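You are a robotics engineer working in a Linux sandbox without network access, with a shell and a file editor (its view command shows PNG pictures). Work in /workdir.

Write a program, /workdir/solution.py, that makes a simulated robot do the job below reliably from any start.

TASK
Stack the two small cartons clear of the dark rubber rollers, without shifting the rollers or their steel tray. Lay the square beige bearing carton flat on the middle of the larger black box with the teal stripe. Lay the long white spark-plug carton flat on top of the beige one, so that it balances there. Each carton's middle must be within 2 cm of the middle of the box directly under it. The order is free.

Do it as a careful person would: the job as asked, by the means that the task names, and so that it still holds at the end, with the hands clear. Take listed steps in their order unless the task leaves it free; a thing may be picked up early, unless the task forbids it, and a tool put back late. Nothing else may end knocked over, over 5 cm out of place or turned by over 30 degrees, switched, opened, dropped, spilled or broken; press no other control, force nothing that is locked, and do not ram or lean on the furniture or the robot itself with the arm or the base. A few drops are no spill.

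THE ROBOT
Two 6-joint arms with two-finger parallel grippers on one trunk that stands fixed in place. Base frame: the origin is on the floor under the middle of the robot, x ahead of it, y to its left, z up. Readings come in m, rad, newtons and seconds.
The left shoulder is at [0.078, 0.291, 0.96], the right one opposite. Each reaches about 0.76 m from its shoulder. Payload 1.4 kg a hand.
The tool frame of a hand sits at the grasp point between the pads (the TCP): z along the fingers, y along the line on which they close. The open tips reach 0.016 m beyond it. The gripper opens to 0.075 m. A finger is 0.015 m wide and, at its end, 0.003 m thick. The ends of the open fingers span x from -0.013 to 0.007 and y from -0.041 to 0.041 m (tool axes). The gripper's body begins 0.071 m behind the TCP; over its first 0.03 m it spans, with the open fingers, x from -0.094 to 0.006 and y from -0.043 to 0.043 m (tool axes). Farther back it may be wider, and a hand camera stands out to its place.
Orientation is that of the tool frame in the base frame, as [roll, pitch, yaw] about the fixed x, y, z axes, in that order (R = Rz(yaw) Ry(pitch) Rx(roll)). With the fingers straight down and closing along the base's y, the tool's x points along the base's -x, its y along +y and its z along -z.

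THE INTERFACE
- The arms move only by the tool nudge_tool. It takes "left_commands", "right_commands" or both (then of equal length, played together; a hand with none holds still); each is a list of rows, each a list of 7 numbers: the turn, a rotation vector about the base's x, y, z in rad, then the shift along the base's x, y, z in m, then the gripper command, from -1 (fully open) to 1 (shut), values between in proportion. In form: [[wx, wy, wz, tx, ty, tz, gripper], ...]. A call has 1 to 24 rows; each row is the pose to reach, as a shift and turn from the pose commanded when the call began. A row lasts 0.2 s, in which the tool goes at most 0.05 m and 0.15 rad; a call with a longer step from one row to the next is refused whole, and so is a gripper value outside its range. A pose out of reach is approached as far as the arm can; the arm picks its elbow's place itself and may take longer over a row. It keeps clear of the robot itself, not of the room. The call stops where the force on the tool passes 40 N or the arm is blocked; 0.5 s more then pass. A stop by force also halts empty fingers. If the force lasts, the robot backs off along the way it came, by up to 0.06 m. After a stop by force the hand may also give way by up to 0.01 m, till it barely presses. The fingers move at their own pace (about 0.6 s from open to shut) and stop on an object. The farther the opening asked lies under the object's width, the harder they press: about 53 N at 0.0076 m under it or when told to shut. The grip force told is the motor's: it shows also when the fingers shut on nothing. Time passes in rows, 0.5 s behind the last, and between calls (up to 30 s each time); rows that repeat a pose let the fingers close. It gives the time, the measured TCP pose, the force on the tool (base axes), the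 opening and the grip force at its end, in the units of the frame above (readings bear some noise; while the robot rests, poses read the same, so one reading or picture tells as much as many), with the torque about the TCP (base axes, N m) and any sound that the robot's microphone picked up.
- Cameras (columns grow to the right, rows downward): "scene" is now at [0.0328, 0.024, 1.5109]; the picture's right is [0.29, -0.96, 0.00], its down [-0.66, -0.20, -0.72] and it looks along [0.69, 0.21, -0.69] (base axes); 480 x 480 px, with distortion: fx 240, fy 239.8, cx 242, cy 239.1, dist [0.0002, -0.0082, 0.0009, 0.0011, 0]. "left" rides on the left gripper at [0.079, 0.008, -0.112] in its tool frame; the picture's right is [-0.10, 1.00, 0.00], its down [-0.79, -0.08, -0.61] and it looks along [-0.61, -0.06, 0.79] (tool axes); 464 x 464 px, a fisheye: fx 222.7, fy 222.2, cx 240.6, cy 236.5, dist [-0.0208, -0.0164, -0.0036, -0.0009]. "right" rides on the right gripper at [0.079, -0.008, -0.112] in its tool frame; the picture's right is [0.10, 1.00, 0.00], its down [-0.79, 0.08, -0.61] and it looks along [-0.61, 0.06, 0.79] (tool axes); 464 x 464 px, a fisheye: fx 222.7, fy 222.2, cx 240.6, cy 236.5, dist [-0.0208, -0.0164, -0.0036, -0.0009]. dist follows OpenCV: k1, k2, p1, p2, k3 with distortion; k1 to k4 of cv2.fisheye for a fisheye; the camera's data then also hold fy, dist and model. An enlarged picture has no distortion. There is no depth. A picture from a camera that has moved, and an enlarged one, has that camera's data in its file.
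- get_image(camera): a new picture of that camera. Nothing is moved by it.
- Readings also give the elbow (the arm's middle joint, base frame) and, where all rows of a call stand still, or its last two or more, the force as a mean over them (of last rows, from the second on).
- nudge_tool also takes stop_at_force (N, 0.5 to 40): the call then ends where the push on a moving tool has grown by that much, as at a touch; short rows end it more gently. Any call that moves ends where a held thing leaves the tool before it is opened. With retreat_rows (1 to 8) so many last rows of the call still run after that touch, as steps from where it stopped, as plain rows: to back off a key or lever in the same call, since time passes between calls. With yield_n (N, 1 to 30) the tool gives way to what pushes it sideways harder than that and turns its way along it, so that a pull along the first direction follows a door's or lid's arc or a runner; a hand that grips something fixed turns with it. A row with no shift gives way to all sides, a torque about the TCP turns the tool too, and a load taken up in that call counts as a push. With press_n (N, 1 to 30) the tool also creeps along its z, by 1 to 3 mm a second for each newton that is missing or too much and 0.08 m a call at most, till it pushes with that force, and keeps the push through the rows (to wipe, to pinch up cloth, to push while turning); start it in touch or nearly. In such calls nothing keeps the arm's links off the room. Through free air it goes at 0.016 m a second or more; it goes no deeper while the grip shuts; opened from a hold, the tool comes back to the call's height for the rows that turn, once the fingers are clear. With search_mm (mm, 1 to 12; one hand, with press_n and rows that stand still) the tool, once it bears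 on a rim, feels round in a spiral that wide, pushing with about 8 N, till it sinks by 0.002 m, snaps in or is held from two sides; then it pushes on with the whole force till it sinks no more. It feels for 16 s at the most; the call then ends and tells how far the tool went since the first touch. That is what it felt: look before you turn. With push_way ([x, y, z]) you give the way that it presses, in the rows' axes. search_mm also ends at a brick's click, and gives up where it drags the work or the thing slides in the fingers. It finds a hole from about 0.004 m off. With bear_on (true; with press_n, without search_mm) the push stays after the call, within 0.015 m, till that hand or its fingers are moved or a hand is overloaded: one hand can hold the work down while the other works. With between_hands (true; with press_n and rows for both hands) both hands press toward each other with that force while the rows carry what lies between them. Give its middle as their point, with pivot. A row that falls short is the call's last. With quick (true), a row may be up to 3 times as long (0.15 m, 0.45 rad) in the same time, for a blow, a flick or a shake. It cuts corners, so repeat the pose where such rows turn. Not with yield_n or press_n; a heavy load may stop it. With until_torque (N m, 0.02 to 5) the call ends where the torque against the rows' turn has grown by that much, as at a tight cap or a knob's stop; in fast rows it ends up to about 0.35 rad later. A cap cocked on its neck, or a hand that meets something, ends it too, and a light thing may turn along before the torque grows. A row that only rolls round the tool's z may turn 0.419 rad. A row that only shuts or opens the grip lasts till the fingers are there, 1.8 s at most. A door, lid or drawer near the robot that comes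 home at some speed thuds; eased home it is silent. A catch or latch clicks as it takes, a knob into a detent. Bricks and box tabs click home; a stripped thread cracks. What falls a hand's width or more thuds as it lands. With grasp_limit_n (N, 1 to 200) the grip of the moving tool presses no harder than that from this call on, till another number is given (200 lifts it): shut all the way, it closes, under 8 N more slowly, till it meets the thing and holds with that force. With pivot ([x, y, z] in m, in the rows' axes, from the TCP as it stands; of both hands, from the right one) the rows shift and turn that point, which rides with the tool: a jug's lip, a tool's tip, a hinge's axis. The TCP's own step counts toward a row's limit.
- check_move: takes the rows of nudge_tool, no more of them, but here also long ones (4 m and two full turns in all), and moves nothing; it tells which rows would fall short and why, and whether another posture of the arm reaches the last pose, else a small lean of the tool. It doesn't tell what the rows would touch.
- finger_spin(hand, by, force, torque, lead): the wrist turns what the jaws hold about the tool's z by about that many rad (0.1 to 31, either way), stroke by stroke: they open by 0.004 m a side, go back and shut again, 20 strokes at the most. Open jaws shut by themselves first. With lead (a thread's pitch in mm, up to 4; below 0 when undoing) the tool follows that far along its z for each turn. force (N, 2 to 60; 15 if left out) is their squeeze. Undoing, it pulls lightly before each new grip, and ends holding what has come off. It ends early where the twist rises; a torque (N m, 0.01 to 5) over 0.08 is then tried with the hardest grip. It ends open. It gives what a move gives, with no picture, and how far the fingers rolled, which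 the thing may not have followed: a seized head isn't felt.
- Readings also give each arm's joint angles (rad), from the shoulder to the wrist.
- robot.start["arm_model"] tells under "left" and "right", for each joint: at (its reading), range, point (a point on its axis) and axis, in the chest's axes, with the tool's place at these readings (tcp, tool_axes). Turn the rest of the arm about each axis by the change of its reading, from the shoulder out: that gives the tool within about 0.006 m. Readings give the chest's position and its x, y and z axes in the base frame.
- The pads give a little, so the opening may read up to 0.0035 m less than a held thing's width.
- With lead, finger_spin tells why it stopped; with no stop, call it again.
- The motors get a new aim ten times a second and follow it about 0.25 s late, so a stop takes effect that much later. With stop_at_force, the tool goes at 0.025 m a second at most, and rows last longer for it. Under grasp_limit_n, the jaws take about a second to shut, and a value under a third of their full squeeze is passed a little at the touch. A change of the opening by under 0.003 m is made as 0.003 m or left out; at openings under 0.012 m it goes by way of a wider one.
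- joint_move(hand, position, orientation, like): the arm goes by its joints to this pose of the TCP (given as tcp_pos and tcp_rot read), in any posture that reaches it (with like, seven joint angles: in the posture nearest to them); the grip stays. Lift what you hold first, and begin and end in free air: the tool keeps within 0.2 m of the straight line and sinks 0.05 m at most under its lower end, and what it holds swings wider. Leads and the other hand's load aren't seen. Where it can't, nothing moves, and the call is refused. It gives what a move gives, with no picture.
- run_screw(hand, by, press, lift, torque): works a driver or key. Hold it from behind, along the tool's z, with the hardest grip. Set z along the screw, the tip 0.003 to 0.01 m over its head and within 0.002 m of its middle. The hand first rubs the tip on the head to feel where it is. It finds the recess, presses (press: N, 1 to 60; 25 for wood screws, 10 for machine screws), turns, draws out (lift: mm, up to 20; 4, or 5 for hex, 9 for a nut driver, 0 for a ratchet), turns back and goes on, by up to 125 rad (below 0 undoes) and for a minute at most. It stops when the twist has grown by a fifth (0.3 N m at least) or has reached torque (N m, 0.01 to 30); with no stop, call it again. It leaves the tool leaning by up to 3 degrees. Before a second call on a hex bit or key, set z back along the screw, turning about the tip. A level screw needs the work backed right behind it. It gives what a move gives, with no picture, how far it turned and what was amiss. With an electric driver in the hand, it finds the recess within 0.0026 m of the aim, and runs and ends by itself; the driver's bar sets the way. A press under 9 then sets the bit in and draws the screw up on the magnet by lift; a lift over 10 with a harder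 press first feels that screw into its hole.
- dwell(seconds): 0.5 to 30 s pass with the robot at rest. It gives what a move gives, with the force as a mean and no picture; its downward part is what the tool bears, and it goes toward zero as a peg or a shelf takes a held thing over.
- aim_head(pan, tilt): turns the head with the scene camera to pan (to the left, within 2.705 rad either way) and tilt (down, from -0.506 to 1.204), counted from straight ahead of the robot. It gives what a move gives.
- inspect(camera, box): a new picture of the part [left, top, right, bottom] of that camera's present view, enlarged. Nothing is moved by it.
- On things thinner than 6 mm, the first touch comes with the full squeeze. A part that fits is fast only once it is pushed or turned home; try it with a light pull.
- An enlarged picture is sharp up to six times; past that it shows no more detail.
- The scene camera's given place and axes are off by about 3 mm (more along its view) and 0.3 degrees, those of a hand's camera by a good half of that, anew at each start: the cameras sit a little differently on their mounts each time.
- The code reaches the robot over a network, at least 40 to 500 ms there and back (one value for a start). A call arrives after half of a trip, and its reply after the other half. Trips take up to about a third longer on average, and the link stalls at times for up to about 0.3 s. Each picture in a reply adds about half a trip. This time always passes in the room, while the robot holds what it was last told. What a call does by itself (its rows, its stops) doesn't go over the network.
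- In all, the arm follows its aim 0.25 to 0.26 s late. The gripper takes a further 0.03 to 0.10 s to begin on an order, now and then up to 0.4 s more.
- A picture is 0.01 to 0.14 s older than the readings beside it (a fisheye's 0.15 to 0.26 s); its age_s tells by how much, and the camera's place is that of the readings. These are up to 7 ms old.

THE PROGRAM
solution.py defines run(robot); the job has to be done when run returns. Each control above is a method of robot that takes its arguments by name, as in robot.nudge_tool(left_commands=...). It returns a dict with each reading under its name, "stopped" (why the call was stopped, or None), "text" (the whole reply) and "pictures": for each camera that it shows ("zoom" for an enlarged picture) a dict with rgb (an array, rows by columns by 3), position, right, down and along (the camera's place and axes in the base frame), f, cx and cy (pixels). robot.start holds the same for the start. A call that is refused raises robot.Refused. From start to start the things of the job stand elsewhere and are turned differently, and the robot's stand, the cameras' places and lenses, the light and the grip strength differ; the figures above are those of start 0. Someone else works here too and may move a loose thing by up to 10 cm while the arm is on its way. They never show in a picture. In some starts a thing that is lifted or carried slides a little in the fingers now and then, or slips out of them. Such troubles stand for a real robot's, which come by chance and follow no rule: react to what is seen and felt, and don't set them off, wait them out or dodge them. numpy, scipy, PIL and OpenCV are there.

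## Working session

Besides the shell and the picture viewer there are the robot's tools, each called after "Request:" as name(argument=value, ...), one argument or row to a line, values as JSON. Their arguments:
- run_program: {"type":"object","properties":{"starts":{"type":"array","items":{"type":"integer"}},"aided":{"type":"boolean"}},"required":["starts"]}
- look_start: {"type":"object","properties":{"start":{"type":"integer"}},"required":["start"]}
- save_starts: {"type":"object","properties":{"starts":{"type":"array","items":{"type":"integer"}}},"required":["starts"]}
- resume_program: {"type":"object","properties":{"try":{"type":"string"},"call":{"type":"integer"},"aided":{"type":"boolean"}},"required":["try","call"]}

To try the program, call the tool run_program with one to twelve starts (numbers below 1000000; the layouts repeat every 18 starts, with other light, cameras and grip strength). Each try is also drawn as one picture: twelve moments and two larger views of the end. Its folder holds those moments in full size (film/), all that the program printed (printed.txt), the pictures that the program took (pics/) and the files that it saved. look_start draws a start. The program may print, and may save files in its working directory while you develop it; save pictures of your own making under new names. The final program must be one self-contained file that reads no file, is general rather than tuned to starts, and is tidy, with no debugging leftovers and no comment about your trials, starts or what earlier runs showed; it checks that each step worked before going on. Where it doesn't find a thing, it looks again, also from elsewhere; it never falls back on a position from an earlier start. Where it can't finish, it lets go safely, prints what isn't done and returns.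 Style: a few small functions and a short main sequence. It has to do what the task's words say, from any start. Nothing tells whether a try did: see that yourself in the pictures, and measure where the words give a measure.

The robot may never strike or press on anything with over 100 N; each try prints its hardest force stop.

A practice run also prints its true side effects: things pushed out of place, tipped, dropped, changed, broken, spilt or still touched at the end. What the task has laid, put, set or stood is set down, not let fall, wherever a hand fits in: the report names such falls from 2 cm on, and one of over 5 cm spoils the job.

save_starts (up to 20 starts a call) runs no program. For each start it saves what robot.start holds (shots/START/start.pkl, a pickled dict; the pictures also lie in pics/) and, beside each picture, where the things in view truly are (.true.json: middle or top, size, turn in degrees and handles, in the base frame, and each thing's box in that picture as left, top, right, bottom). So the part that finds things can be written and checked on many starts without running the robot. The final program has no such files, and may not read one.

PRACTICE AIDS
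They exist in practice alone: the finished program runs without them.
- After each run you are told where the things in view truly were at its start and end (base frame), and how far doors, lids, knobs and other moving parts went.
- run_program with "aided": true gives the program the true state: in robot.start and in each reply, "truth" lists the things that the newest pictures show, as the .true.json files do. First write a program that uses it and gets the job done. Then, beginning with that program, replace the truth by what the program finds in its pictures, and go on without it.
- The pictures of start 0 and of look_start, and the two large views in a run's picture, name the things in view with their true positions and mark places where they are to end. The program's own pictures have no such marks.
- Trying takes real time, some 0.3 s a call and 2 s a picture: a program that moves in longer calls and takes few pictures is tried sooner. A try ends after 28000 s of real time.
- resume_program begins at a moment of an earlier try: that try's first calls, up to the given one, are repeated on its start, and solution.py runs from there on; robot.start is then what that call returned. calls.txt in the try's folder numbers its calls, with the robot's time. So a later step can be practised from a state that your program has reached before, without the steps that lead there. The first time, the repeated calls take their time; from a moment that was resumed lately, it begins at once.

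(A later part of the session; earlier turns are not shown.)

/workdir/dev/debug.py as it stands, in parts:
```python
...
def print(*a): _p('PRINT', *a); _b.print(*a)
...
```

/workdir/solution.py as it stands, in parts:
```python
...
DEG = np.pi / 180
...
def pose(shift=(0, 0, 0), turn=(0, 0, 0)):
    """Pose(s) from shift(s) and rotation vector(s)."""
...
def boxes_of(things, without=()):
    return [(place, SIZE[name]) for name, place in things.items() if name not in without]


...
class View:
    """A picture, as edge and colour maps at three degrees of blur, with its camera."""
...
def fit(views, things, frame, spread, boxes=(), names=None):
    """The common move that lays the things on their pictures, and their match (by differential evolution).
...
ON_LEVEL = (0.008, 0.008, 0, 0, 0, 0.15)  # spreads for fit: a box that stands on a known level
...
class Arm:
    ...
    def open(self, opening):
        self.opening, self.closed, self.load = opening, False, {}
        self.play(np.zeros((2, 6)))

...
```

```bash
cd /workdir; for d in runs/045_start900{00,05,06,07,08,10}; do echo == $d; cat $d/printed.txt; done; cat runs/045_start90006/calls.txt | head -120; cat dev/shiftcheck.py | head -30
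```

```text
== runs/045_start90000
Looking again: the left arm was stopped in row 5 (left hand): the held thing left the tool; the commanded pose is now the measured one.
Looking again: the left arm was stopped in row 5 (left hand): the held thing left the tool; the commanded pose is now the measured one.
Looking again: the white carton is not where it was.
Both cartons are stacked on the black box.
== runs/045_start90005
Looking again: the left arm was stopped in row 5 (left hand): the held thing left the tool; the commanded pose is now the measured one.
Both cartons are stacked on the black box.
== runs/045_start90006
Looking again: the right arm was stopped in row 18 (right hand): the held thing left the tool; the commanded pose is now the measured one.
Both cartons are stacked on the black box.
== runs/045_start90007
Looking again: the left arm was stopped in row 5 (left hand): the held thing left the tool; the commanded pose is now the measured one.
Both cartons are stacked on the black box.
== runs/045_start90008
Looking again: the left arm was stopped in row 5 (left hand): the held thing left the tool; the commanded pose is now the measured one.
Both cartons are stacked on the black box.
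== runs/045_start90010
Looking again: the left arm was stopped in row 5 (left hand): the held thing left the tool; the commanded pose is now the measured one.
Both cartons are stacked on the black box.
1 2.2 s nudge_tool
2 4.8 s nudge_tool
3 6.1 s aim_head
4 6.3 s get_image
5 7.6 s inspect
6 15.2 s nudge_tool
7 17.9 s nudge_tool
8 18.8 s nudge_tool
9 19.0 s get_image
10 21.9 s nudge_tool
11 23.0 s nudge_tool
12 24.1 s nudge_tool
13 25.0 s nudge_tool
14 25.2 s get_image
15 27.1 s nudge_tool
16 28.3 s nudge_tool
17 29.4 s nudge_tool
18 30.5 s nudge_tool
19 31.4 s nudge_tool
20 31.6 s get_image
21 34.9 s nudge_tool
22 37.0 s nudge_tool
23 40.4 s nudge_tool
24 45.5 s nudge_tool
25 47.1 s nudge_tool
26 48.0 s nudge_tool
27 48.2 s get_image
28 51.3 s nudge_tool
29 52.2 s nudge_tool
30 52.5 s get_image
31 55.2 s nudge_tool
32 56.1 s nudge_tool
33 56.3 s get_image
34 59.3 s nudge_tool
35 60.2 s nudge_tool
36 60.5 s get_image
37 63.4 s nudge_tool
38 64.3 s nudge_tool
39 64.5 s get_image
40 67.2 s nudge_tool
41 68.5 s nudge_tool
42 69.4 s nudge_tool
43 69.6 s get_image
44 72.0 s nudge_tool
45 73.1 s nudge_tool
46 75.6 s nudge_tool
47 76.9 s nudge_tool
48 78.8 s nudge_tool
49 80.7 s nudge_tool
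50 83.0 s nudge_tool
51 85.3 s nudge_tool
52 86.5 s aim_head
53 86.7 s get_image
54 87.8 s inspect
55 94.1 s nudge_tool
56 97.2 s nudge_tool
57 98.2 s nudge_tool
58 98.3 s get_image
59 101.3 s nudge_tool
60 102.6 s nudge_tool
61 103.7 s nudge_tool
62 104.6 s nudge_tool
63 104.8 s get_image
64 106.8 s nudge_tool
65 108.0 s nudge_tool
66 109.1 s nudge_tool
67 110.0 s nudge_tool
68 110.2 s get_image
69 113.4 s nudge_tool
70 114.9 s nudge_tool
71 117.8 s nudge_tool
72 123.4 s nudge_tool
73 124.7 s nudge_tool
74 125.6 s nudge_tool
75 125.8 s get_image
76 128.8 s nudge_tool
77 129.9 s nudge_tool
78 130.9 s nudge_tool
79 131.1 s get_image
80 134.1 s nudge_tool
81 135.1 s nudge_tool
82 135.2 s get_image
83 138.5 s nudge_tool
84 139.4 s nudge_tool
85 140.3 s nudge_tool
86 140.5 s get_image
87 143.1 s nudge_tool
88 144.4 s nudge_tool
89 145.5 s nudge_tool
90 146.4 s nudge_tool
91 146.7 s get_image
92 149.0 s nudge_tool
93 150.1 s nudge_tool
94 151.7 s nudge_tool
95 153.0 s nudge_tool
96 154.9 s nudge_tool
97 156.4 s nudge_tool
98 159.5 s nudge_tool
99 161.8 s nudge_tool
100 163.0 s aim_head
101 163.2 s get_image
102 164.4 s inspect
103 171.8 s nudge_tool
104 174.1 s nudge_tool
105 175.0 s nudge_tool
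106 175.2 s get_image
107 178.7 s nudge_tool
108 180.2 s nudge_tool
109 181.5 s nudge_tool
110 182.6 s nudge_tool
111 183.5 s nudge_tool
112 183.7 s get_image
113 185.7 s nudge_tool
114 186.8 s nudge_tool
115 187.7 s nudge_tool
116 187.9 s get_image
117 191.1 s nudge_tool
118 193.0 s nudge_tool
119 196.5 s nudge_tool
120 202.0 s nudge_tool
"""shiftcheck.py runglob... : shift of roller ends and tray front between first and last head zoom (mm)"""
import sys, glob, json, cv2, numpy as np
TRAY={**{k:(.57,-.04) for k in (0,4,5,7,8,10,13,14,17)},**{k:(.57,.01) for k in (1,12)},**{k:(.57,-.09) for k in (2,9,11,15)},**{k:(.62,-.09) for k in (3,6,16)}}
tiles=[]
for d in sys.argv[1:]:
    n=int(d.split('start')[-1]); tx,ty=TRAY[n%18]
    z=sorted(glob.glob(d+'/pics/*zoom.png')); ims=[]
    for f in (z[0],z[-1]):
        c=json.load(open(f[:-3]+'json')); im=cv2.imread(f)
        # top-down picture of the plane z=.825, 0.5 mm a pixel
        ys,xs=np.meshgrid(ty+np.arange(.09,-.09,-.0005),tx+np.arange(.12,-.12,-.0005))
        P=np.dstack([xs,ys,np.full_like(xs,.825)])-c['position']; w=P@c['along']
        ims.append(cv2.remap(im,(c['cx']+c['f']*(P@c['right'])/w).astype('f4'),(c['cy']+c['f']*(P@c['down'])/w).astype('f4'),cv2.INTER_CUBIC))
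    g=[cv2.GaussianBlur(i.mean(2).astype('f4'),(0,0),1.5) for i in ims]; g=[a-cv2.GaussianBlur(a,(0,0),8) for a in g]
    out=[]
    for name,(r0,r1,c0,c1) in dict(left=(300,400,70,128),right=(300,400,235,295),tray=(400,455,30,330)).items():
        R=cv2.matchTemplate(g[1][r0-20:r1+20,c0-20:c1+20],g[0][r0:r1,c0:c1],cv2.TM_CCOEFF_NORMED); i=np.unravel_index(R.argmax(),R.shape)
        out.append(f'{name} {np.hypot(i[0]-20,i[1]-20)/2:.1f}mm({R.max():.2f})')
    # the middle roller is hidden at first: its end is compared with the right one's in the last picture
    print(n,*out)
    t=cv2.resize(np.clip(ims[1]*1.5,0,255).astype('u1'),None,fx=.62,fy=.62); cv2.putText(t,str(n),(3,14),0,.5,(0,255,255),1); tiles.append(t)
while len(tiles)%6: tiles.append(tiles[0]*0)
cv2.imwrite('/tmp/m.png',np.vstack([np.hstack(tiles[i:i+6]) for i in range(0,len(tiles),6)]))
```

Request:
run_program(
  starts=[90012,90013,90014,90015,90016,90017,555012,555019,555026,555033,555040,555047],
)

```text
start 90012: the program ran to its end; ended at 189 s after 108 calls; force stops 0; side effects: none; picture: runs/046_start90012/film.png
truly, at the start (base frame, m): bearing box middle [0.643, 0.028, 0.842], turned 0.0 degrees; brake shoe box middle [0.557, 0.194, 0.82], turned -2.0 degrees; spark plug box middle [0.537, 0.01, 0.85], turned 0.0 degrees; blast air valve middle [0.338, 0.48, 0.935], turned to -0.0 degrees (shut 0.0, open 90.0); handlebar grip middle [0.57, 0.047, 0.819], turned 0.0 degrees; handlebar grip middle [0.57, 0.01, 0.819], turned 0.0 degrees; steel parts tray middle [0.57, 0.01, 0.812], turned 0.0 degrees; handlebar grip middle [0.57, -0.027, 0.819], turned 0.0 degrees; filter press door middle [0.724, 0.137, 0.934], turned to 0.0 degrees (shut 0.0, open 110.0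); filter press key middle [0.726, 0.14, 1.13], slid to -0.0 (shut 0.0, open 0.004)
truly, at the end (base frame, m): bearing box middle [0.556, 0.195, 0.85], turned -8.0 degrees; brake shoe box middle [0.557, 0.194, 0.82], turned -2.0 degrees; spark plug box middle [0.554, 0.195, 0.874], turned -9.0 degrees; blast air valve middle [0.338, 0.48, 0.935], turned to -0.0 degrees (shut 0.0, open 90.0)
truly, parts that move: blast air valve turns from 0 (shut) to 90 (open) degrees: -0 at the start, -0 to -0 on the way, -0 at the end; filter press door turns from 0 (shut) to 110 (open) degrees: 0 at the start, 0 to 0 on the way, 0 at the end; filter press key slides from 0 (shut) to 4 (open) mm: -0 at the start, -0 to -0 on the way, -0 at the end; filter press ram slides from 0 (shut) to 155 (open) mm: 0 at the start, 0 to 0 on the way, 0 at the end; waste oil bucket handle turns from 93 (shut) to -93 (open) degrees: 93 at the start, 93 to 93 on the way, 93 at the end
Both cartons are stacked on the black box.

start 90013: the program ran to its end; ended at 153 s after 106 calls; force stops 0; side effects: none; picture: runs/046_start90013/film.png
truly, at the start (base frame, m): bearing box middle [0.643, -0.022, 0.842], turned 0.0 degrees; brake shoe box middle [0.652, 0.136, 0.82], turned 98.0 degrees; spark plug box middle [0.537, -0.04, 0.85], turned 0.0 degrees; blast air valve middle [0.338, 0.43, 0.935], turned to -0.0 degrees (shut 0.0, open 90.0); handlebar grip middle [0.57, -0.077, 0.819], turned 0.0 degrees; handlebar grip middle [0.57, -0.04, 0.819], turned 0.0 degrees; steel parts tray middle [0.57, -0.04, 0.812], turned 0.0 degrees; handlebar grip middle [0.57, -0.003, 0.819], turned 0.0 degrees; filter press door middle [0.724, 0.087, 0.934], turned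 to 0.0 degrees (shut 0.0, open 110.0)
truly, at the end (base frame, m): bearing box middle [0.651, 0.138, 0.85], turned -9.0 degrees; brake shoe box middle [0.652, 0.136, 0.82], turned 98.0 degrees; spark plug box middle [0.647, 0.14, 0.874], turned -20.0 degrees
truly, parts that move: blast air valve turns from 0 (shut) to 90 (open) degrees: -0 at the start, -0 to -0 on the way, -0 at the end; filter press door turns from 0 (shut) to 110 (open) degrees: 0 at the start, 0 to 0 on the way, 0 at the end; filter press key slides from 0 (shut) to 4 (open) mm: -0 at the start, -0 to -0 on the way, -0 at the end; filter press ram slides from 0 (shut) to 155 (open) mm: 0 at the start, 0 to 0 on the way, 0 at the end; waste oil bucket handle turns from 93 (shut) to -93 (open) degrees: 93 at the start, 93 to 93 on the way, 93 at the end
Both cartons are stacked on the black box.

start 90014: the program ran to its end; ended at 151 s after 103 calls; force stops 0; side effects: none; picture: runs/046_start90014/film.png
truly, at the start (base frame, m): bearing box middle [0.643, -0.022, 0.842], turned 0.0 degrees; brake shoe box middle [0.59, 0.153, 0.82], turned -9.0 degrees; spark plug box middle [0.537, -0.04, 0.85], turned 0.0 degrees; blast air valve middle [0.338, 0.43, 0.935], turned to -0.0 degrees (shut 0.0, open 90.0); handlebar grip middle [0.57, -0.003, 0.819], turned 0.0 degrees; handlebar grip middle [0.57, -0.04, 0.819], turned 0.0 degrees; steel parts tray middle [0.57, -0.04, 0.812], turned 0.0 degrees; handlebar grip middle [0.57, -0.077, 0.819], turned 0.0 degrees; filter press door middle [0.724, 0.087, 0.934], turned to 0.0 degrees (shut 0.0, open 110.0); filter press key middle [0.726, 0.09, 1.13], slid to -0.0 (shut 0.0, open 0.004)
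truly, at the end (base frame, m): bearing box middle [0.593, 0.156, 0.85], turned 1.0 degrees; brake shoe box middle [0.59, 0.153, 0.82], turned -9.0 degrees; spark plug box middle [0.596, 0.158, 0.874], turned -11.0 degrees
truly, parts that move: blast air valve turns from 0 (shut) to 90 (open) degrees: -0 at the start, -0 to -0 on the way, -0 at the end; filter press door turns from 0 (shut) to 110 (open) degrees: 0 at the start, 0 to 0 on the way, 0 at the end; filter press key slides from 0 (shut) to 4 (open) mm: -0 at the start, -0 to -0 on the way, -0 at the end; filter press ram slides from 0 (shut) to 155 (open) mm: 0 at the start, 0 to 0 on the way, 0 at the end; waste oil bucket handle turns from 93 (shut) to -93 (open) degrees: 93 at the start, 93 to 93 on the way, 93 at the end
Both cartons are stacked on the black box.

start 90015: the program ran to its end; ended at 167 s after 107 calls; force stops 0; side effects: none; picture: runs/046_start90015/film.png
truly, at the start (base frame, m): bearing box middle [0.643, -0.072, 0.842], turned 0.0 degrees; brake shoe box middle [0.557, 0.135, 0.82], turned 51.0 degrees; spark plug box middle [0.537, -0.09, 0.85], turned 0.0 degrees; blast air valve middle [0.338, 0.38, 0.935], turned to -0.0 degrees (shut 0.0, open 90.0); handlebar grip middle [0.57, -0.127, 0.819], turned 0.0 degrees; handlebar grip middle [0.57, -0.09, 0.819], turned 0.0 degrees; steel parts tray middle [0.57, -0.09, 0.812], turned 0.0 degrees; handlebar grip middle [0.57, -0.053, 0.819], turned 0.0 degrees; filter press door middle [0.724, 0.037, 0.934], turned to 0.0 degrees (shut 0.0, open 110.0)
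truly, at the end (base frame, m): bearing box middle [0.557, 0.139, 0.85], turned 42.0 degrees; brake shoe box middle [0.557, 0.136, 0.82], turned 51.0 degrees; spark plug box middle [0.554, 0.138, 0.874], turned 42.0 degrees; blast air valve middle [0.338, 0.38, 0.935], turned to -0.0 degrees (shut 0.0, open 90.0); handlebar grip middle [0.57, -0.127, 0.819], turned 0.0 degrees
truly, parts that move: blast air valve turns from 0 (shut) to 90 (open) degrees: -0 at the start, -0 to -0 on the way, -0 at the end; filter press door turns from 0 (shut) to 110 (open) degrees: 0 at the start, 0 to 0 on the way, 0 at the end; filter press key slides from 0 (shut) to 4 (open) mm: -0 at the start, -0 to -0 on the way, -0 at the end; filter press ram slides from 0 (shut) to 155 (open) mm: 0 at the start, 0 to 0 on the way, 0 at the end; waste oil bucket handle turns from 93 (shut) to -93 (open) degrees: 93 at the start, 93 to 93 on the way, 93 at the end
Both cartons are stacked on the black box.

start 90016: the program ran to its end; ended at 296 s after 186 calls; force stops 0; side effects: none; picture: runs/046_start90016/film.png
truly, at the start (base frame, m): bearing box middle [0.693, -0.072, 0.842], turned 0.0 degrees; brake shoe box middle [0.624, 0.137, 0.82], turned -56.0 degrees; spark plug box middle [0.587, -0.09, 0.85], turned 0.0 degrees; blast air valve middle [0.388, 0.38, 0.935], turned to -0.0 degrees (shut 0.0, open 90.0); handlebar grip middle [0.62, -0.127, 0.819], turned 0.0 degrees; handlebar grip middle [0.62, -0.09, 0.819], turned 0.0 degrees; steel parts tray middle [0.62, -0.09, 0.812], turned 0.0 degrees; handlebar grip middle [0.62, -0.053, 0.819], turned 0.0 degrees
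truly, at the end (base frame, m): bearing box middle [0.622, 0.136, 0.85], turned 20.0 degrees; brake shoe box middle [0.624, 0.137, 0.82], turned -56.0 degrees; spark plug box middle [0.623, 0.131, 0.874], turned 40.0 degrees; blast air valve middle [0.388, 0.38, 0.935], turned to -0.0 degrees (shut 0.0, open 90.0)
truly, parts that move: blast air valve turns from 0 (shut) to 90 (open) degrees: -0 at the start, -0 to -0 on the way, -0 at the end; filter press door turns from 0 (shut) to 110 (open) degrees: 0 at the start, 0 to 0 on the way, 0 at the end; filter press key slides from 0 (shut) to 4 (open) mm: -0 at the start, -0 to -0 on the way, -0 at the end; filter press ram slides from 0 (shut) to 155 (open) mm: 0 at the start, 0 to 0 on the way, 0 at the end; waste oil bucket handle turns from 93 (shut) to -93 (open) degrees: 93 at the start, 93 to 93 on the way, 93 at the end
Looking again: the right arm was stopped in row 4 (right hand): the held thing left the tool; the commanded pose is now the measured one.
Both cartons are stacked on the black box.

start 90017: the program ran to its end; ended at 181 s after 106 calls; force stops 0; side effects: none; picture: runs/046_start90017/film.png
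truly, at the start (base frame, m): bearing box middle [0.643, -0.022, 0.842], turned 0.0 degrees; brake shoe box middle [0.544, 0.141, 0.82], turned 126.0 degrees; spark plug box middle [0.537, -0.04, 0.85], turned 0.0 degrees; blast air valve middle [0.338, 0.43, 0.935], turned to -0.0 degrees (shut 0.0, open 90.0); handlebar grip middle [0.57, -0.077, 0.819], turned 0.0 degrees; handlebar grip middle [0.57, -0.04, 0.819], turned 0.0 degrees; handlebar grip middle [0.57, -0.003, 0.819], turned 0.0 degrees; steel parts tray middle [0.57, -0.04, 0.812], turned 0.0 degrees; filter press door middle [0.724, 0.087, 0.934], turned to 0.0 degrees (shut 0.0, open 110.0); filter press key middle [0.726, 0.09, 1.13], slid to -0.0 (shut 0.0, open 0.004)
truly, at the end (base frame, m): bearing box middle [0.545, 0.144, 0.85], turned -21.0 degrees; brake shoe box middle [0.544, 0.141, 0.82], turned 126.0 degrees; spark plug box middle [0.543, 0.147, 0.874], turned -20.0 degrees; blast air valve middle [0.338, 0.43, 0.935], turned to -0.0 degrees (shut 0.0, open 90.0)
truly, parts that move: blast air valve turns from 0 (shut) to 90 (open) degrees: -0 at the start, -0 to -0 on the way, -0 at the end; filter press door turns from 0 (shut) to 110 (open) degrees: 0 at the start, 0 to 0 on the way, 0 at the end; filter press key slides from 0 (shut) to 4 (open) mm: -0 at the start, -0 to -0 on the way, -0 at the end; filter press ram slides from 0 (shut) to 155 (open) mm: 0 at the start, 0 to 0 on the way, 0 at the end; waste oil bucket handle turns from 93 (shut) to -93 (open) degrees: 93 at the start, 93 to 93 on the way, 93 at the end
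Both cartons are stacked on the black box.

start 555012: the program ran to its end; ended at 338 s after 181 calls; force stops 0; side effects: none; picture: runs/046_start555012/film.png
truly, at the start (base frame, m): bearing box middle [0.643, -0.022, 0.842], turned 0.0 degrees; brake shoe box middle [0.585, 0.178, 0.82], turned -124.0 degrees; spark plug box middle [0.537, -0.04, 0.85], turned 0.0 degrees; handlebar grip middle [0.57, -0.077, 0.819], turned 0.0 degrees; handlebar grip middle [0.57, -0.04, 0.819], turned 0.0 degrees; steel parts tray middle [0.57, -0.04, 0.812], turned 0.0 degrees; handlebar grip middle [0.57, -0.003, 0.819], turned 0.0 degrees; blast air valve middle [0.338, 0.43, 0.935], turned to -0.0 degrees (shut 0.0, open 90.0)
truly, at the end (base frame, m): bearing box middle [0.588, 0.179, 0.85], turned 2.0 degrees; brake shoe box middle [0.585, 0.178, 0.82], turned -124.0 degrees; spark plug box middle [0.584, 0.181, 0.874], turned -9.0 degrees
truly, parts that move: blast air valve turns from 0 (shut) to 90 (open) degrees: -0 at the start, -0 to -0 on the way, -0 at the end; filter press door turns from 0 (shut) to 110 (open) degrees: 0 at the start, 0 to 0 on the way, 0 at the end; filter press key slides from 0 (shut) to 4 (open) mm: -0 at the start, -0 to -0 on the way, -0 at the end; filter press ram slides from 0 (shut) to 155 (open) mm: 0 at the start, 0 to 0 on the way, 0 at the end; waste oil bucket handle turns from 93 (shut) to -93 (open) degrees: 93 at the start, 93 to 93 on the way, 93 at the end
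Looking again: the left arm was stopped in row 5 (left hand): the held thing left the tool; the commanded pose is now the measured one.
Looking again: the white carton is not where it was.
Both cartons are stacked on the black box.

start 555019: the program ran to its end; ended at 164 s after 109 calls; force stops 0; side effects: none; picture: runs/046_start555019/film.png
truly, at the start (base frame, m): bearing box middle [0.643, -0.022, 0.842], turned 0.0 degrees; brake shoe box middle [0.563, 0.175, 0.82], turned -134.0 degrees; spark plug box middle [0.537, -0.04, 0.85], turned 0.0 degrees; handlebar grip middle [0.57, -0.077, 0.819], turned 0.0 degrees; handlebar grip middle [0.57, -0.04, 0.819], turned 0.0 degrees; blast air valve middle [0.338, 0.43, 0.935], turned to -0.0 degrees (shut 0.0, open 90.0); steel parts tray middle [0.57, -0.04, 0.812], turned 0.0 degrees; handlebar grip middle [0.57, -0.003, 0.819], turned 0.0 degrees; filter press door middle [0.724, 0.087, 0.934], turned to 0.0 degrees (shut 0.0, open 110.0); filter press key middle [0.726, 0.09, 1.13], slid to -0.0 (shut 0.0, open 0.004)
truly, at the end (base frame, m): bearing box middle [0.564, 0.175, 0.85], turned -1.0 degrees; brake shoe box middle [0.563, 0.175, 0.82], turned -134.0 degrees; spark plug box middle [0.564, 0.176, 0.874], turned -10.0 degrees; blast air valve middle [0.338, 0.43, 0.935], turned to -0.0 degrees (shut 0.0, open 90.0)
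truly, parts that move: blast air valve turns from 0 (shut) to 90 (open) degrees: -0 at the start, -0 to -0 on the way, -0 at the end; filter press door turns from 0 (shut) to 110 (open) degrees: 0 at the start, 0 to 0 on the way, 0 at the end; filter press key slides from 0 (shut) to 4 (open) mm: -0 at the start, -0 to -0 on the way, -0 at the end; filter press ram slides from 0 (shut) to 155 (open) mm: 0 at the start, 0 to 0 on the way, 0 at the end; waste oil bucket handle turns from 93 (shut) to -93 (open) degrees: 93 at the start, 93 to 93 on the way, 93 at the end
Both cartons are stacked on the black box.

start 555026: the program ran to its end; ended at 148 s after 102 calls; force stops 0; side effects: none; picture: runs/046_start555026/film.png
truly, at the start (base frame, m): bearing box middle [0.643, -0.022, 0.842], turned 0.0 degrees; brake shoe box middle [0.59, 0.153, 0.82], turned -9.0 degrees; spark plug box middle [0.537, -0.04, 0.85], turned 0.0 degrees; blast air valve middle [0.338, 0.43, 0.935], turned to -0.0 degrees (shut 0.0, open 90.0); handlebar grip middle [0.57, -0.077, 0.819], turned 0.0 degrees; handlebar grip middle [0.57, -0.04, 0.819], turned 0.0 degrees; steel parts tray middle [0.57, -0.04, 0.812], turned 0.0 degrees; handlebar grip middle [0.57, -0.003, 0.819], turned 0.0 degrees; filter press door middle [0.724, 0.087, 0.934], turned to 0.0 degrees (shut 0.0, open 110.0)
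truly, at the end (base frame, m): bearing box middle [0.595, 0.153, 0.85], turned 1.0 degrees; brake shoe box middle [0.59, 0.153, 0.82], turned -9.0 degrees; spark plug box middle [0.594, 0.157, 0.874], turned -10.0 degrees
truly, parts that move: blast air valve turns from 0 (shut) to 90 (open) degrees: -0 at the start, -0 to -0 on the way, -0 at the end; filter press door turns from 0 (shut) to 110 (open) degrees: 0 at the start, 0 to 0 on the way, 0 at the end; filter press key slides from 0 (shut) to 4 (open) mm: -0 at the start, -0 to -0 on the way, -0 at the end; filter press ram slides from 0 (shut) to 155 (open) mm: 0 at the start, 0 to 0 on the way, 0 at the end; waste oil bucket handle turns from 93 (shut) to -93 (open) degrees: 93 at the start, 93 to 93 on the way, 93 at the end
Both cartons are stacked on the black box.

start 555033: the program ran to its end; ended at 230 s after 154 calls; force stops 0; side effects: none; picture: runs/046_start555033/film.png
truly, at the start (base frame, m): bearing box middle [0.693, -0.072, 0.842], turned 0.0 degrees; brake shoe box middle [0.583, 0.162, 0.82], turned 91.0 degrees; spark plug box middle [0.587, -0.09, 0.85], turned 0.0 degrees; blast air valve middle [0.388, 0.38, 0.935], turned to -0.0 degrees (shut 0.0, open 90.0); handlebar grip middle [0.62, -0.127, 0.819], turned 0.0 degrees; handlebar grip middle [0.62, -0.09, 0.819], turned 0.0 degrees; steel parts tray middle [0.62, -0.09, 0.812], turned 0.0 degrees; handlebar grip middle [0.62, -0.053, 0.819], turned 0.0 degrees
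truly, at the end (base frame, m): bearing box middle [0.581, 0.16, 0.85], turned 29.0 degrees; brake shoe box middle [0.583, 0.162, 0.82], turned 91.0 degrees; spark plug box middle [0.584, 0.161, 0.874], turned -10.0 degrees; blast air valve middle [0.388, 0.38, 0.935], turned to -0.0 degrees (shut 0.0, open 90.0)
truly, parts that move: blast air valve turns from 0 (shut) to 90 (open) degrees: -0 at the start, -0 to -0 on the way, -0 at the end; filter press door turns from 0 (shut) to 110 (open) degrees: 0 at the start, 0 to 0 on the way, 0 at the end; filter press key slides from 0 (shut) to 4 (open) mm: -0 at the start, -0 to -0 on the way, -0 at the end; filter press ram slides from 0 (shut) to 155 (open) mm: 0 at the start, 0 to 0 on the way, 0 at the end; waste oil bucket handle turns from 93 (shut) to -93 (open) degrees: 93 at the start, 93 to 93 on the way, 93 at the end
Both cartons are stacked on the black box.

start 555040: the program ran to its end; ended at 156 s after 105 calls; force stops 0; side effects: none; picture: runs/046_start555040/film.png
truly, at the start (base frame, m): bearing box middle [0.643, -0.022, 0.842], turned 0.0 degrees; brake shoe box middle [0.582, 0.179, 0.82], turned -22.0 degrees; spark plug box middle [0.537, -0.04, 0.85], turned 0.0 degrees; blast air valve middle [0.338, 0.43, 0.935], turned to -0.0 degrees (shut 0.0, open 90.0); handlebar grip middle [0.57, -0.077, 0.819], turned 0.0 degrees; handlebar grip middle [0.57, -0.04, 0.819], turned 0.0 degrees; steel parts tray middle [0.57, -0.04, 0.812], turned 0.0 degrees; handlebar grip middle [0.57, -0.003, 0.819], turned 0.0 degrees; filter press door middle [0.724, 0.087, 0.934], turned to 0.0 degrees (shut 0.0, open 110.0)
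truly, at the end (base frame, m): bearing box middle [0.584, 0.179, 0.85], turned 1.0 degrees; brake shoe box middle [0.582, 0.179, 0.82], turned -22.0 degrees; spark plug box middle [0.584, 0.181, 0.874], turned -9.0 degrees
truly, parts that move: blast air valve turns from 0 (shut) to 90 (open) degrees: -0 at the start, -0 to -0 on the way, -0 at the end; filter press door turns from 0 (shut) to 110 (open) degrees: 0 at the start, 0 to 0 on the way, 0 at the end; filter press key slides from 0 (shut) to 4 (open) mm: -0 at the start, -0 to -0 on the way, -0 at the end; filter press ram slides from 0 (shut) to 155 (open) mm: 0 at the start, 0 to 0 on the way, 0 at the end; waste oil bucket handle turns from 93 (shut) to -93 (open) degrees: 93 at the start, 93 to 93 on the way, 93 at the end
Both cartons are stacked on the black box.

start 555047: the program ran to its end; ended at 165 s after 105 calls; force stops 0; side effects: none; picture: runs/046_start555047/film.png
truly, at the start (base frame, m): bearing box middle [0.643, -0.022, 0.842], turned 0.0 degrees; brake shoe box middle [0.544, 0.141, 0.82], turned 126.0 degrees; spark plug box middle [0.537, -0.04, 0.85], turned 0.0 degrees; blast air valve middle [0.338, 0.43, 0.935], turned to -0.0 degrees (shut 0.0, open 90.0); handlebar grip middle [0.57, -0.003, 0.819], turned 0.0 degrees; handlebar grip middle [0.57, -0.04, 0.819], turned 0.0 degrees; steel parts tray middle [0.57, -0.04, 0.812], turned 0.0 degrees; handlebar grip middle [0.57, -0.077, 0.819], turned 0.0 degrees; filter press door middle [0.724, 0.087, 0.934], turned to 0.0 degrees (shut 0.0, open 110.0); filter press key middle [0.726, 0.09, 1.13], slid to -0.0 (shut 0.0, open 0.004)
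truly, at the end (base frame, m): bearing box middle [0.546, 0.142, 0.85], turned -20.0 degrees; brake shoe box middle [0.544, 0.141, 0.82], turned 126.0 degrees; spark plug box middle [0.546, 0.142, 0.874], turned -11.0 degrees; blast air valve middle [0.338, 0.43, 0.935], turned to -0.0 degrees (shut 0.0, open 90.0)
truly, parts that move: blast air valve turns from 0 (shut) to 90 (open) degrees: -0 at the start, -0 to -0 on the way, -0 at the end; filter press door turns from 0 (shut) to 110 (open) degrees: 0 at the start, 0 to 0 on the way, 0 at the end; filter press key slides from 0 (shut) to 4 (open) mm: -0 at the start, -0 to -0 on the way, -0 at the end; filter press ram slides from 0 (shut) to 155 (open) mm: 0 at the start, 0 to 0 on the way, 0 at the end; waste oil bucket handle turns from 93 (shut) to -93 (open) degrees: 93 at the start, 93 to 93 on the way, 93 at the end
Both cartons are stacked on the black box.
```

```bash
cd /workdir; for s in 90000 90005 90006 90007 90008 90010; do echo == $s; ls runs/045_start$s/pics | grep png | tr '\n' ' '; echo; done
```

```text
== 90000
000_left.png 000_right.png 000_scene.png 005_scene.png 006_zoom.png 011_left.png 017_left.png 023_left.png 034_left.png 038_left.png 043_left.png 047_left.png 052_left.png 058_left.png 070_scene.png 071_zoom.png 076_left.png 082_left.png 088_left.png 097_left.png 100_left.png 104_left.png 112_scene.png 113_zoom.png 118_left.png 126_right.png 135_left.png 141_left.png 146_left.png 154_left.png 158_left.png 166_scene.png 167_zoom.png 171_left.png 179_right.png 188_left.png 193_left.png 199_scene.png 200_zoom.png 204_left.png 213_right.png 221_left.png 226_left.png 231_left.png 239_left.png 242_left.png 246_left.png 249_left.png 255_left.png 265_scene.png 266_zoom.png 
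== 90005
000_left.png 000_right.png 000_scene.png 005_scene.png 006_zoom.png 011_left.png 017_left.png 023_left.png 033_left.png 038_left.png 042_left.png 046_left.png 049_left.png 055_left.png 068_scene.png 069_zoom.png 074_left.png 081_left.png 086_left.png 095_left.png 104_scene.png 105_zoom.png 110_left.png 118_right.png 127_left.png 133_left.png 137_left.png 146_left.png 149_left.png 153_left.png 158_left.png 161_left.png 167_left.png 178_scene.png 179_zoom.png 
== 90006
000_left.png 000_right.png 000_scene.png 005_scene.png 006_zoom.png 011_right.png 017_right.png 024_right.png 034_right.png 038_right.png 041_right.png 045_right.png 049_right.png 054_right.png 067_scene.png 068_zoom.png 073_right.png 079_right.png 085_right.png 094_right.png 099_right.png 102_right.png 107_right.png 113_right.png 124_scene.png 125_zoom.png 130_right.png 137_right.png 141_right.png 153_scene.png 154_zoom.png 159_left.png 167_right.png 175_right.png 181_right.png 186_right.png 194_right.png 198_right.png 201_right.png 205_right.png 209_right.png 212_right.png 215_right.png 221_right.png 232_scene.png 233_zoom.png 
== 90007
000_left.png 000_right.png 000_scene.png 005_scene.png 006_zoom.png 011_left.png 018_left.png 023_left.png 032_left.png 037_left.png 041_left.png 044_left.png 048_left.png 054_left.png 066_scene.png 067_zoom.png 072_left.png 078_left.png 083_left.png 092_left.png 095_left.png 104_scene.png 105_zoom.png 110_left.png 118_right.png 127_left.png 133_left.png 138_left.png 146_left.png 150_left.png 153_left.png 156_left.png 163_left.png 173_scene.png 174_zoom.png 
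== 90008
000_left.png 000_right.png 000_scene.png 005_scene.png 006_zoom.png 011_left.png 017_left.png 023_left.png 027_left.png 036_left.png 040_left.png 044_left.png 047_left.png 052_left.png 057_left.png 068_scene.png 069_zoom.png 074_left.png 080_left.png 086_left.png 095_left.png 100_left.png 104_left.png 113_scene.png 114_zoom.png 119_left.png 127_right.png 136_left.png 143_left.png 147_left.png 155_left.png 159_left.png 162_left.png 167_left.png 178_scene.png 179_zoom.png 
== 90010
000_left.png 000_right.png 000_scene.png 005_scene.png 006_zoom.png 011_left.png 018_left.png 023_left.png 034_left.png 038_left.png 041_left.png 045_left.png 049_left.png 053_left.png 066_scene.png 067_zoom.png 072_left.png 078_left.png 084_left.png 093_left.png 102_scene.png 103_zoom.png 108_left.png 116_right.png 125_left.png 132_left.png 136_left.png 144_left.png 148_left.png 152_left.png 157_left.png 160_left.png 166_left.png 177_scene.png 178_zoom.png 
```

```bash
cd /workdir; rm -f /tmp/m.png; python3 dev/shiftcheck.py runs/046_start*; cp /tmp/m.png /tmp/tray046.png; rm -f /tmp/m.png
for s in 90016 555012; do echo == $s; ls runs/046_start$s/pics | grep png | tr '\n' ' '; echo; done; cat dev/mont.py
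```

```text
555012 left 0.0mm(0.95) right 0.0mm(0.97) tray 0.0mm(0.98)
555019 left 0.0mm(0.97) right 0.0mm(0.99) tray 0.0mm(1.00)
555026 left 0.0mm(0.96) right 0.0mm(0.99) tray 0.0mm(0.98)
555033 left 0.0mm(0.90) right 0.0mm(0.95) tray 0.0mm(0.99)
555040 left 0.0mm(0.97) right 0.0mm(0.97) tray 0.0mm(0.94)
555047 left 0.0mm(0.97) right 0.0mm(0.98) tray 0.0mm(0.99)
90012 left 0.0mm(0.97) right 0.0mm(0.97) tray 0.0mm(0.99)
90013 left 0.0mm(0.92) right 0.0mm(0.94) tray 0.0mm(0.99)
90014 left 0.0mm(0.96) right 0.0mm(0.96) tray 0.0mm(0.99)
90015 left 0.0mm(0.95) right 0.0mm(0.99) tray 0.0mm(1.00)
90016 left 0.0mm(0.98) right 0.0mm(0.90) tray 0.0mm(0.99)
90017 left 0.0mm(0.99) right 0.0mm(0.83) tray 0.0mm(0.99)
== 90016
000_left.png 000_right.png 000_scene.png 005_scene.png 006_zoom.png 011_right.png 017_right.png 022_right.png 031_right.png 035_right.png 038_right.png 042_right.png 049_right.png 061_scene.png 062_zoom.png 067_right.png 073_right.png 078_right.png 087_right.png 091_right.png 095_right.png 099_right.png 102_right.png 107_right.png 118_scene.png 119_zoom.png 124_right.png 131_right.png 135_right.png 138_right.png 147_right.png 155_scene.png 156_zoom.png 160_left.png 168_right.png 177_right.png 182_right.png 187_right.png 195_right.png 198_right.png 201_right.png 207_right.png 218_scene.png 219_zoom.png 
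== 555012
000_left.png 000_right.png 000_scene.png 005_scene.png 006_zoom.png 011_left.png 018_left.png 023_left.png 034_left.png 039_left.png 043_left.png 047_left.png 050_left.png 056_left.png 069_scene.png 070_zoom.png 075_left.png 082_left.png 088_left.png 097_left.png 100_left.png 104_left.png 113_scene.png 114_zoom.png 119_left.png 127_right.png 136_left.png 142_left.png 148_scene.png 149_zoom.png 153_left.png 161_right.png 170_left.png 176_left.png 181_left.png 189_left.png 192_left.png 195_left.png 199_left.png 204_left.png 214_scene.png 215_zoom.png 
import sys, numpy as np
from PIL import Image, ImageDraw
def mont(files,out,cols=3,size=480):
    rows=(len(files)+cols-1)//cols
    M=Image.new('RGB',(cols*size,rows*size))
    for i,f in enumerate(files):
        im=(Image.open(f) if isinstance(f,str) else Image.fromarray(f)).convert('RGB')
        s=size/max(im.size); im=im.resize((int(im.size[0]*s),int(im.size[1]*s)),Image.LANCZOS)
        if isinstance(f,str): ImageDraw.Draw(im).text((2,2),f.split('/')[-1],fill=(255,255,0))
        M.paste(im,((i%cols)*size,(i//cols)*size))
    M.save(out)
if __name__=='__main__':
    mont(sys.argv[4:],sys.argv[1],int(sys.argv[2]),int(sys.argv[3]))
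```

View /tmp/tray046.png

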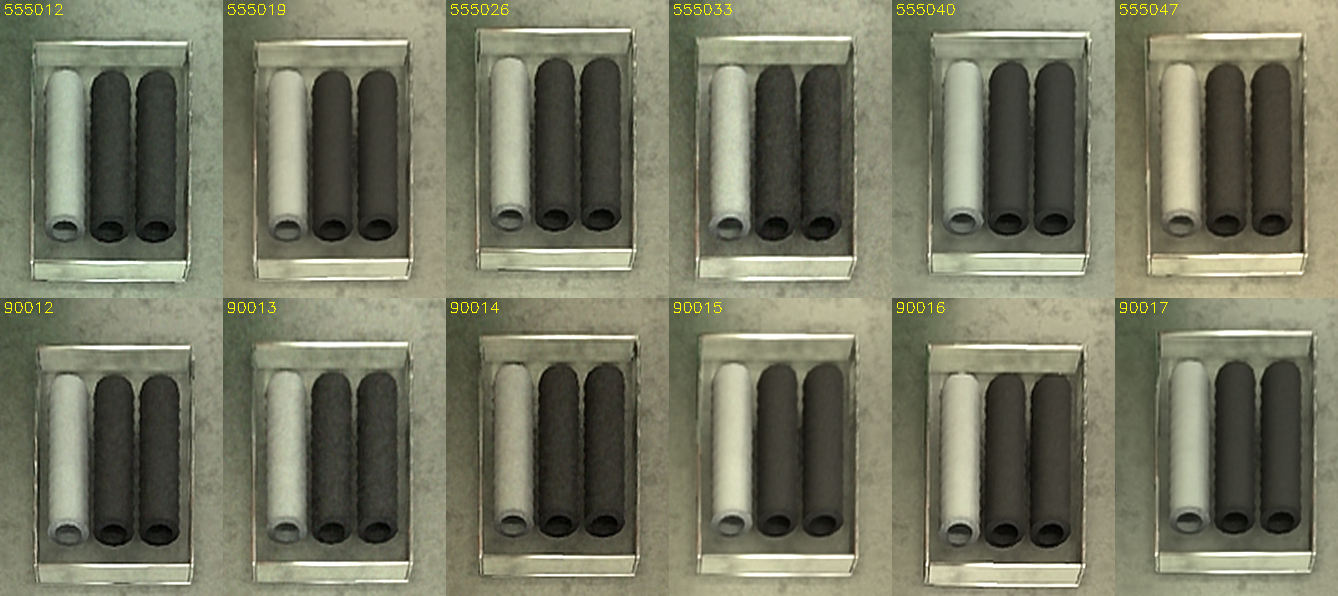

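```bash
cd /workdir; R=runs/045_start; Q=runs/046_start; rm -f /tmp/m.png; python3 dev/mont.py /tmp/m.png 6 300 ${R}90000/pics/104_left.png ${R}90000/pics/113_zoom.png ${R}90000/pics/158_left.png ${R}90000/pics/167_zoom.png ${R}90005/pics/095_left.png ${R}90005/pics/105_zoom.png ${R}90006/pics/141_right.png ${R}90006/pics/154_zoom.png ${R}90007/pics/095_left.png ${R}90007/pics/105_zoom.png ${R}90008/pics/104_left.png ${R}90008/pics/114_zoom.png ${R}90010/pics/093_left.png ${R}90010/pics/103_zoom.png ${Q}90016/pics/147_right.png ${Q}90016/pics/156_zoom.png ${Q}555012/pics/104_left.png ${Q}555012/pics/114_zoom.png
```

```text
(no output)
```

View /tmp/m.png

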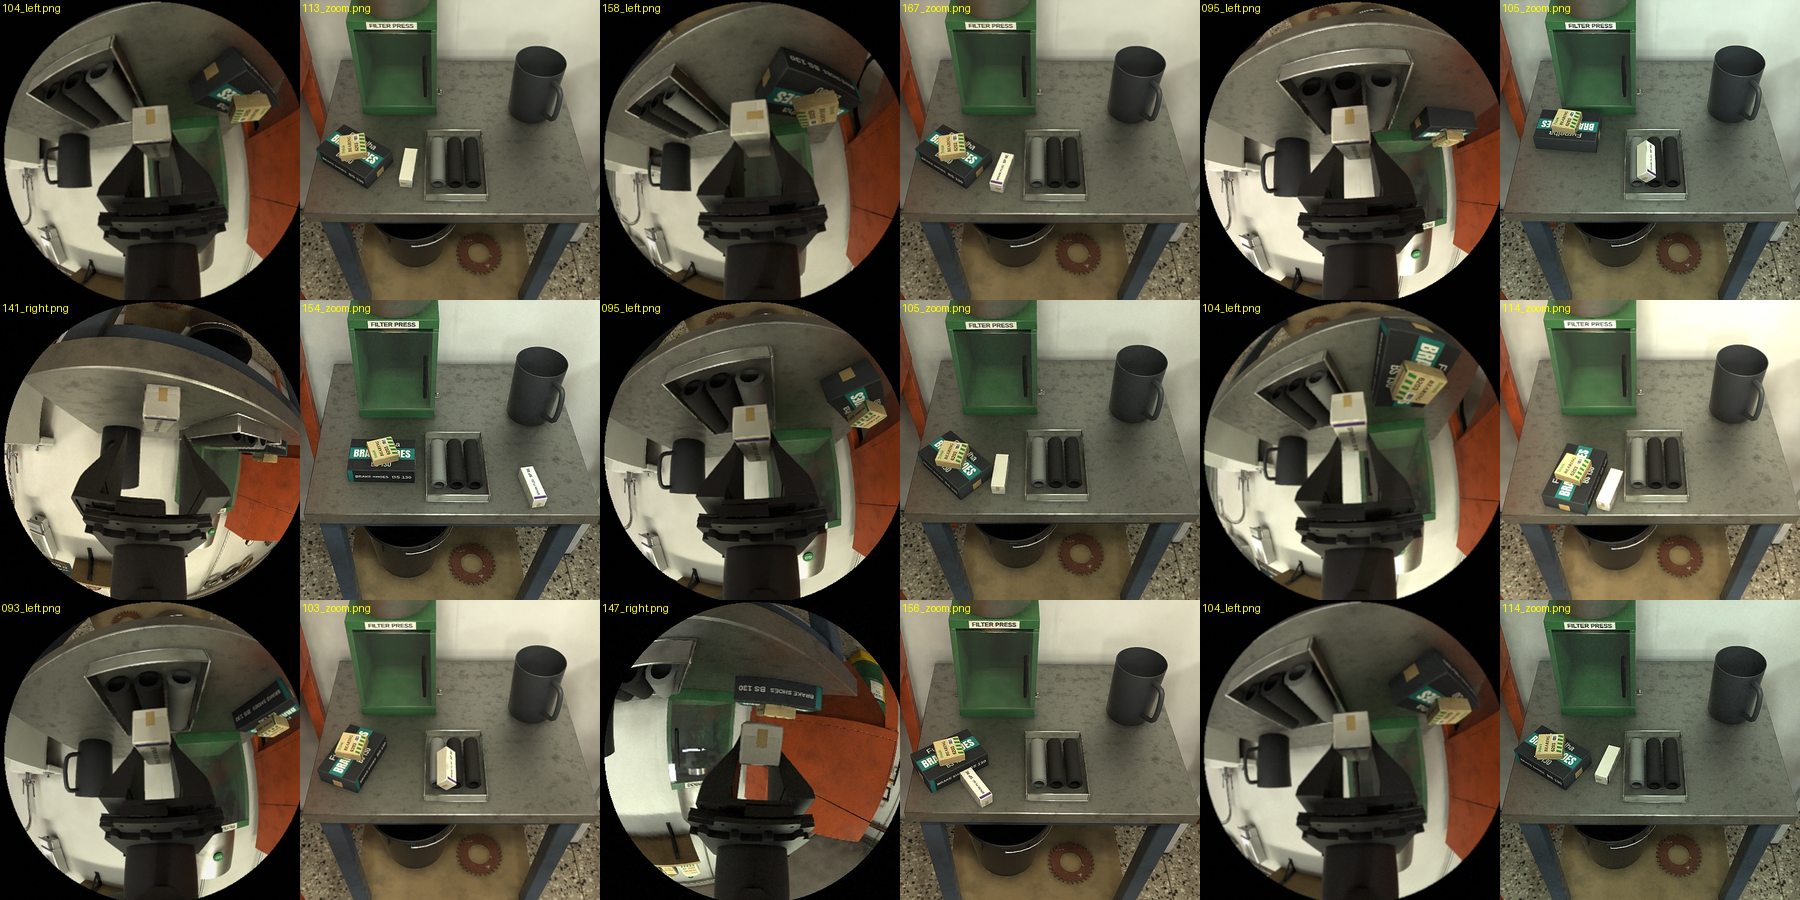

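```bash
cd /workdir; cat runs/046_start90016/pics/147_right.json; echo; grep -n "" runs/046_start90016/calls.txt | sed -n 100,130p; cat > /tmp/chk.py <<'E'
import sys, json, cv2, numpy as np
sys.path.insert(0,'/workdir')
import solution as S
from solution import *
d='runs/046_start90016/pics/'
def cam(n):
    c=json.load(open(d+n+'.json')); c['rgb']=cv2.imread(d+n+'.png')[...,::-1].copy(); return c
world={'black':pose((.624,.137,.82),(0,0,-56*DEG)),'beige':pose((.622,.136,.85),(0,0,20*DEG)),'tray':pose((.62,-.09,.8125))}
# head zooms before and after the slip: the beige carton and the black box
for n in ('119_zoom','156_zoom'):
    v=View(cam(n))
    for name in ('black','beige'):
        others={k:p for k,p in world.items() if k!=name}
        best=max((fit([v],{name:world[name]@pose(turn=(0,0,a))},pose(world[name][:3,3]),np.array(ON_LEVEL),boxes_of(others,['tray','black'])) +(a,) for a in ((0,np.pi) if name=='black' else (0,))),key=lambda t:t[1])
        p=best[0]@world[name]@pose(turn=(0,0,best[2]))
        if name=='black': flip=best[2]
        print(n,name,p[:3,3].round(4),round(np.arctan2(p[1,0],p[0,0])/DEG,1),round(best[1],2))
world['black']=world['black']@pose(turn=(0,0,flip))
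c=cam('147_right'); v=View(c)
ax=np.array([c[k] for k in ('right','down','along')]).T
A=np.array([[.10,1,0],[-.79,.08,-.61],[-.61,.06,.79]]).T; u,_,w=np.linalg.svd(A); A=u@w
T=np.eye(4); T[:3,:3]=ax@A.T; T[:3,3]=np.array(c['position'])-T[:3,:3]@[.079,-.008,-.112]
best=max((fit([v],world,T,r*np.array([1,1,1,6,6,6])) for r in (.01,.015,.02,.01)),key=lambda t:t[1])
Tt=inv(best[0])@T
print('read tcp',T[:3,3].round(3),'true tcp',Tt[:3,3].round(3),'match',round(best[1],2),'finger dir',Tt[:3,2].round(2))
E
python3 /tmp/chk.py
```

```text
{"position": [0.419, -0.0283, 0.8743], "right": [-0.5579, 0.8244, -0.0953], "down": [-0.3006, -0.0937, 0.9491], "along": [0.7735, 0.5582, 0.3], "f": 222.7, "cx": 240.6, "cy": 236.5, "fy": 222.2, "dist": [-0.0208, -0.0164, -0.0036, -0.0009], "model": "fisheye", "age_s": 0.187}
100:100 155.5 s nudge_tool
101:101 156.3 s nudge_tool
102:102 156.4 s get_image
103:103 159.6 s nudge_tool
104:104 160.9 s nudge_tool
105:105 162.1 s nudge_tool
106:106 163.1 s nudge_tool
107:107 163.9 s nudge_tool
108:108 164.0 s get_image
109:109 165.8 s nudge_tool
110:110 166.7 s nudge_tool
111:111 167.5 s nudge_tool
112:112 167.6 s get_image
113:113 169.3 s nudge_tool
114:114 170.1 s nudge_tool
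115:115 170.2 s get_image
116:116 173.2 s nudge_tool
117:117 175.0 s nudge_tool
118:118 178.4 s nudge_tool
119:119 183.6 s nudge_tool
120:120 185.4 s nudge_tool
121:121 186.2 s nudge_tool
122:122 186.3 s get_image
123:123 189.2 s nudge_tool
124:124 190.4 s nudge_tool
125:125 191.6 s nudge_tool
126:126 194.6 s nudge_tool
127:127 196.9 s nudge_tool
128:128 198.0 s aim_head
129:129 198.1 s get_image
130:130 199.1 s inspect
119_zoom black [0.6195 0.135  0.82  ] -56.5 0.62
119_zoom beige [0.6181 0.1325 0.85  ] 18.9 0.62
156_zoom black [0.6198 0.1352 0.82  ] -56.3 0.6
156_zoom beige [0.6182 0.1326 0.85  ] 19.0 0.61
read tcp [0.527 0.049 0.91 ] true tcp [0.534 0.042 0.892] match 0.51 finger dir [ 0.79  0.47 -0.4 ]
```

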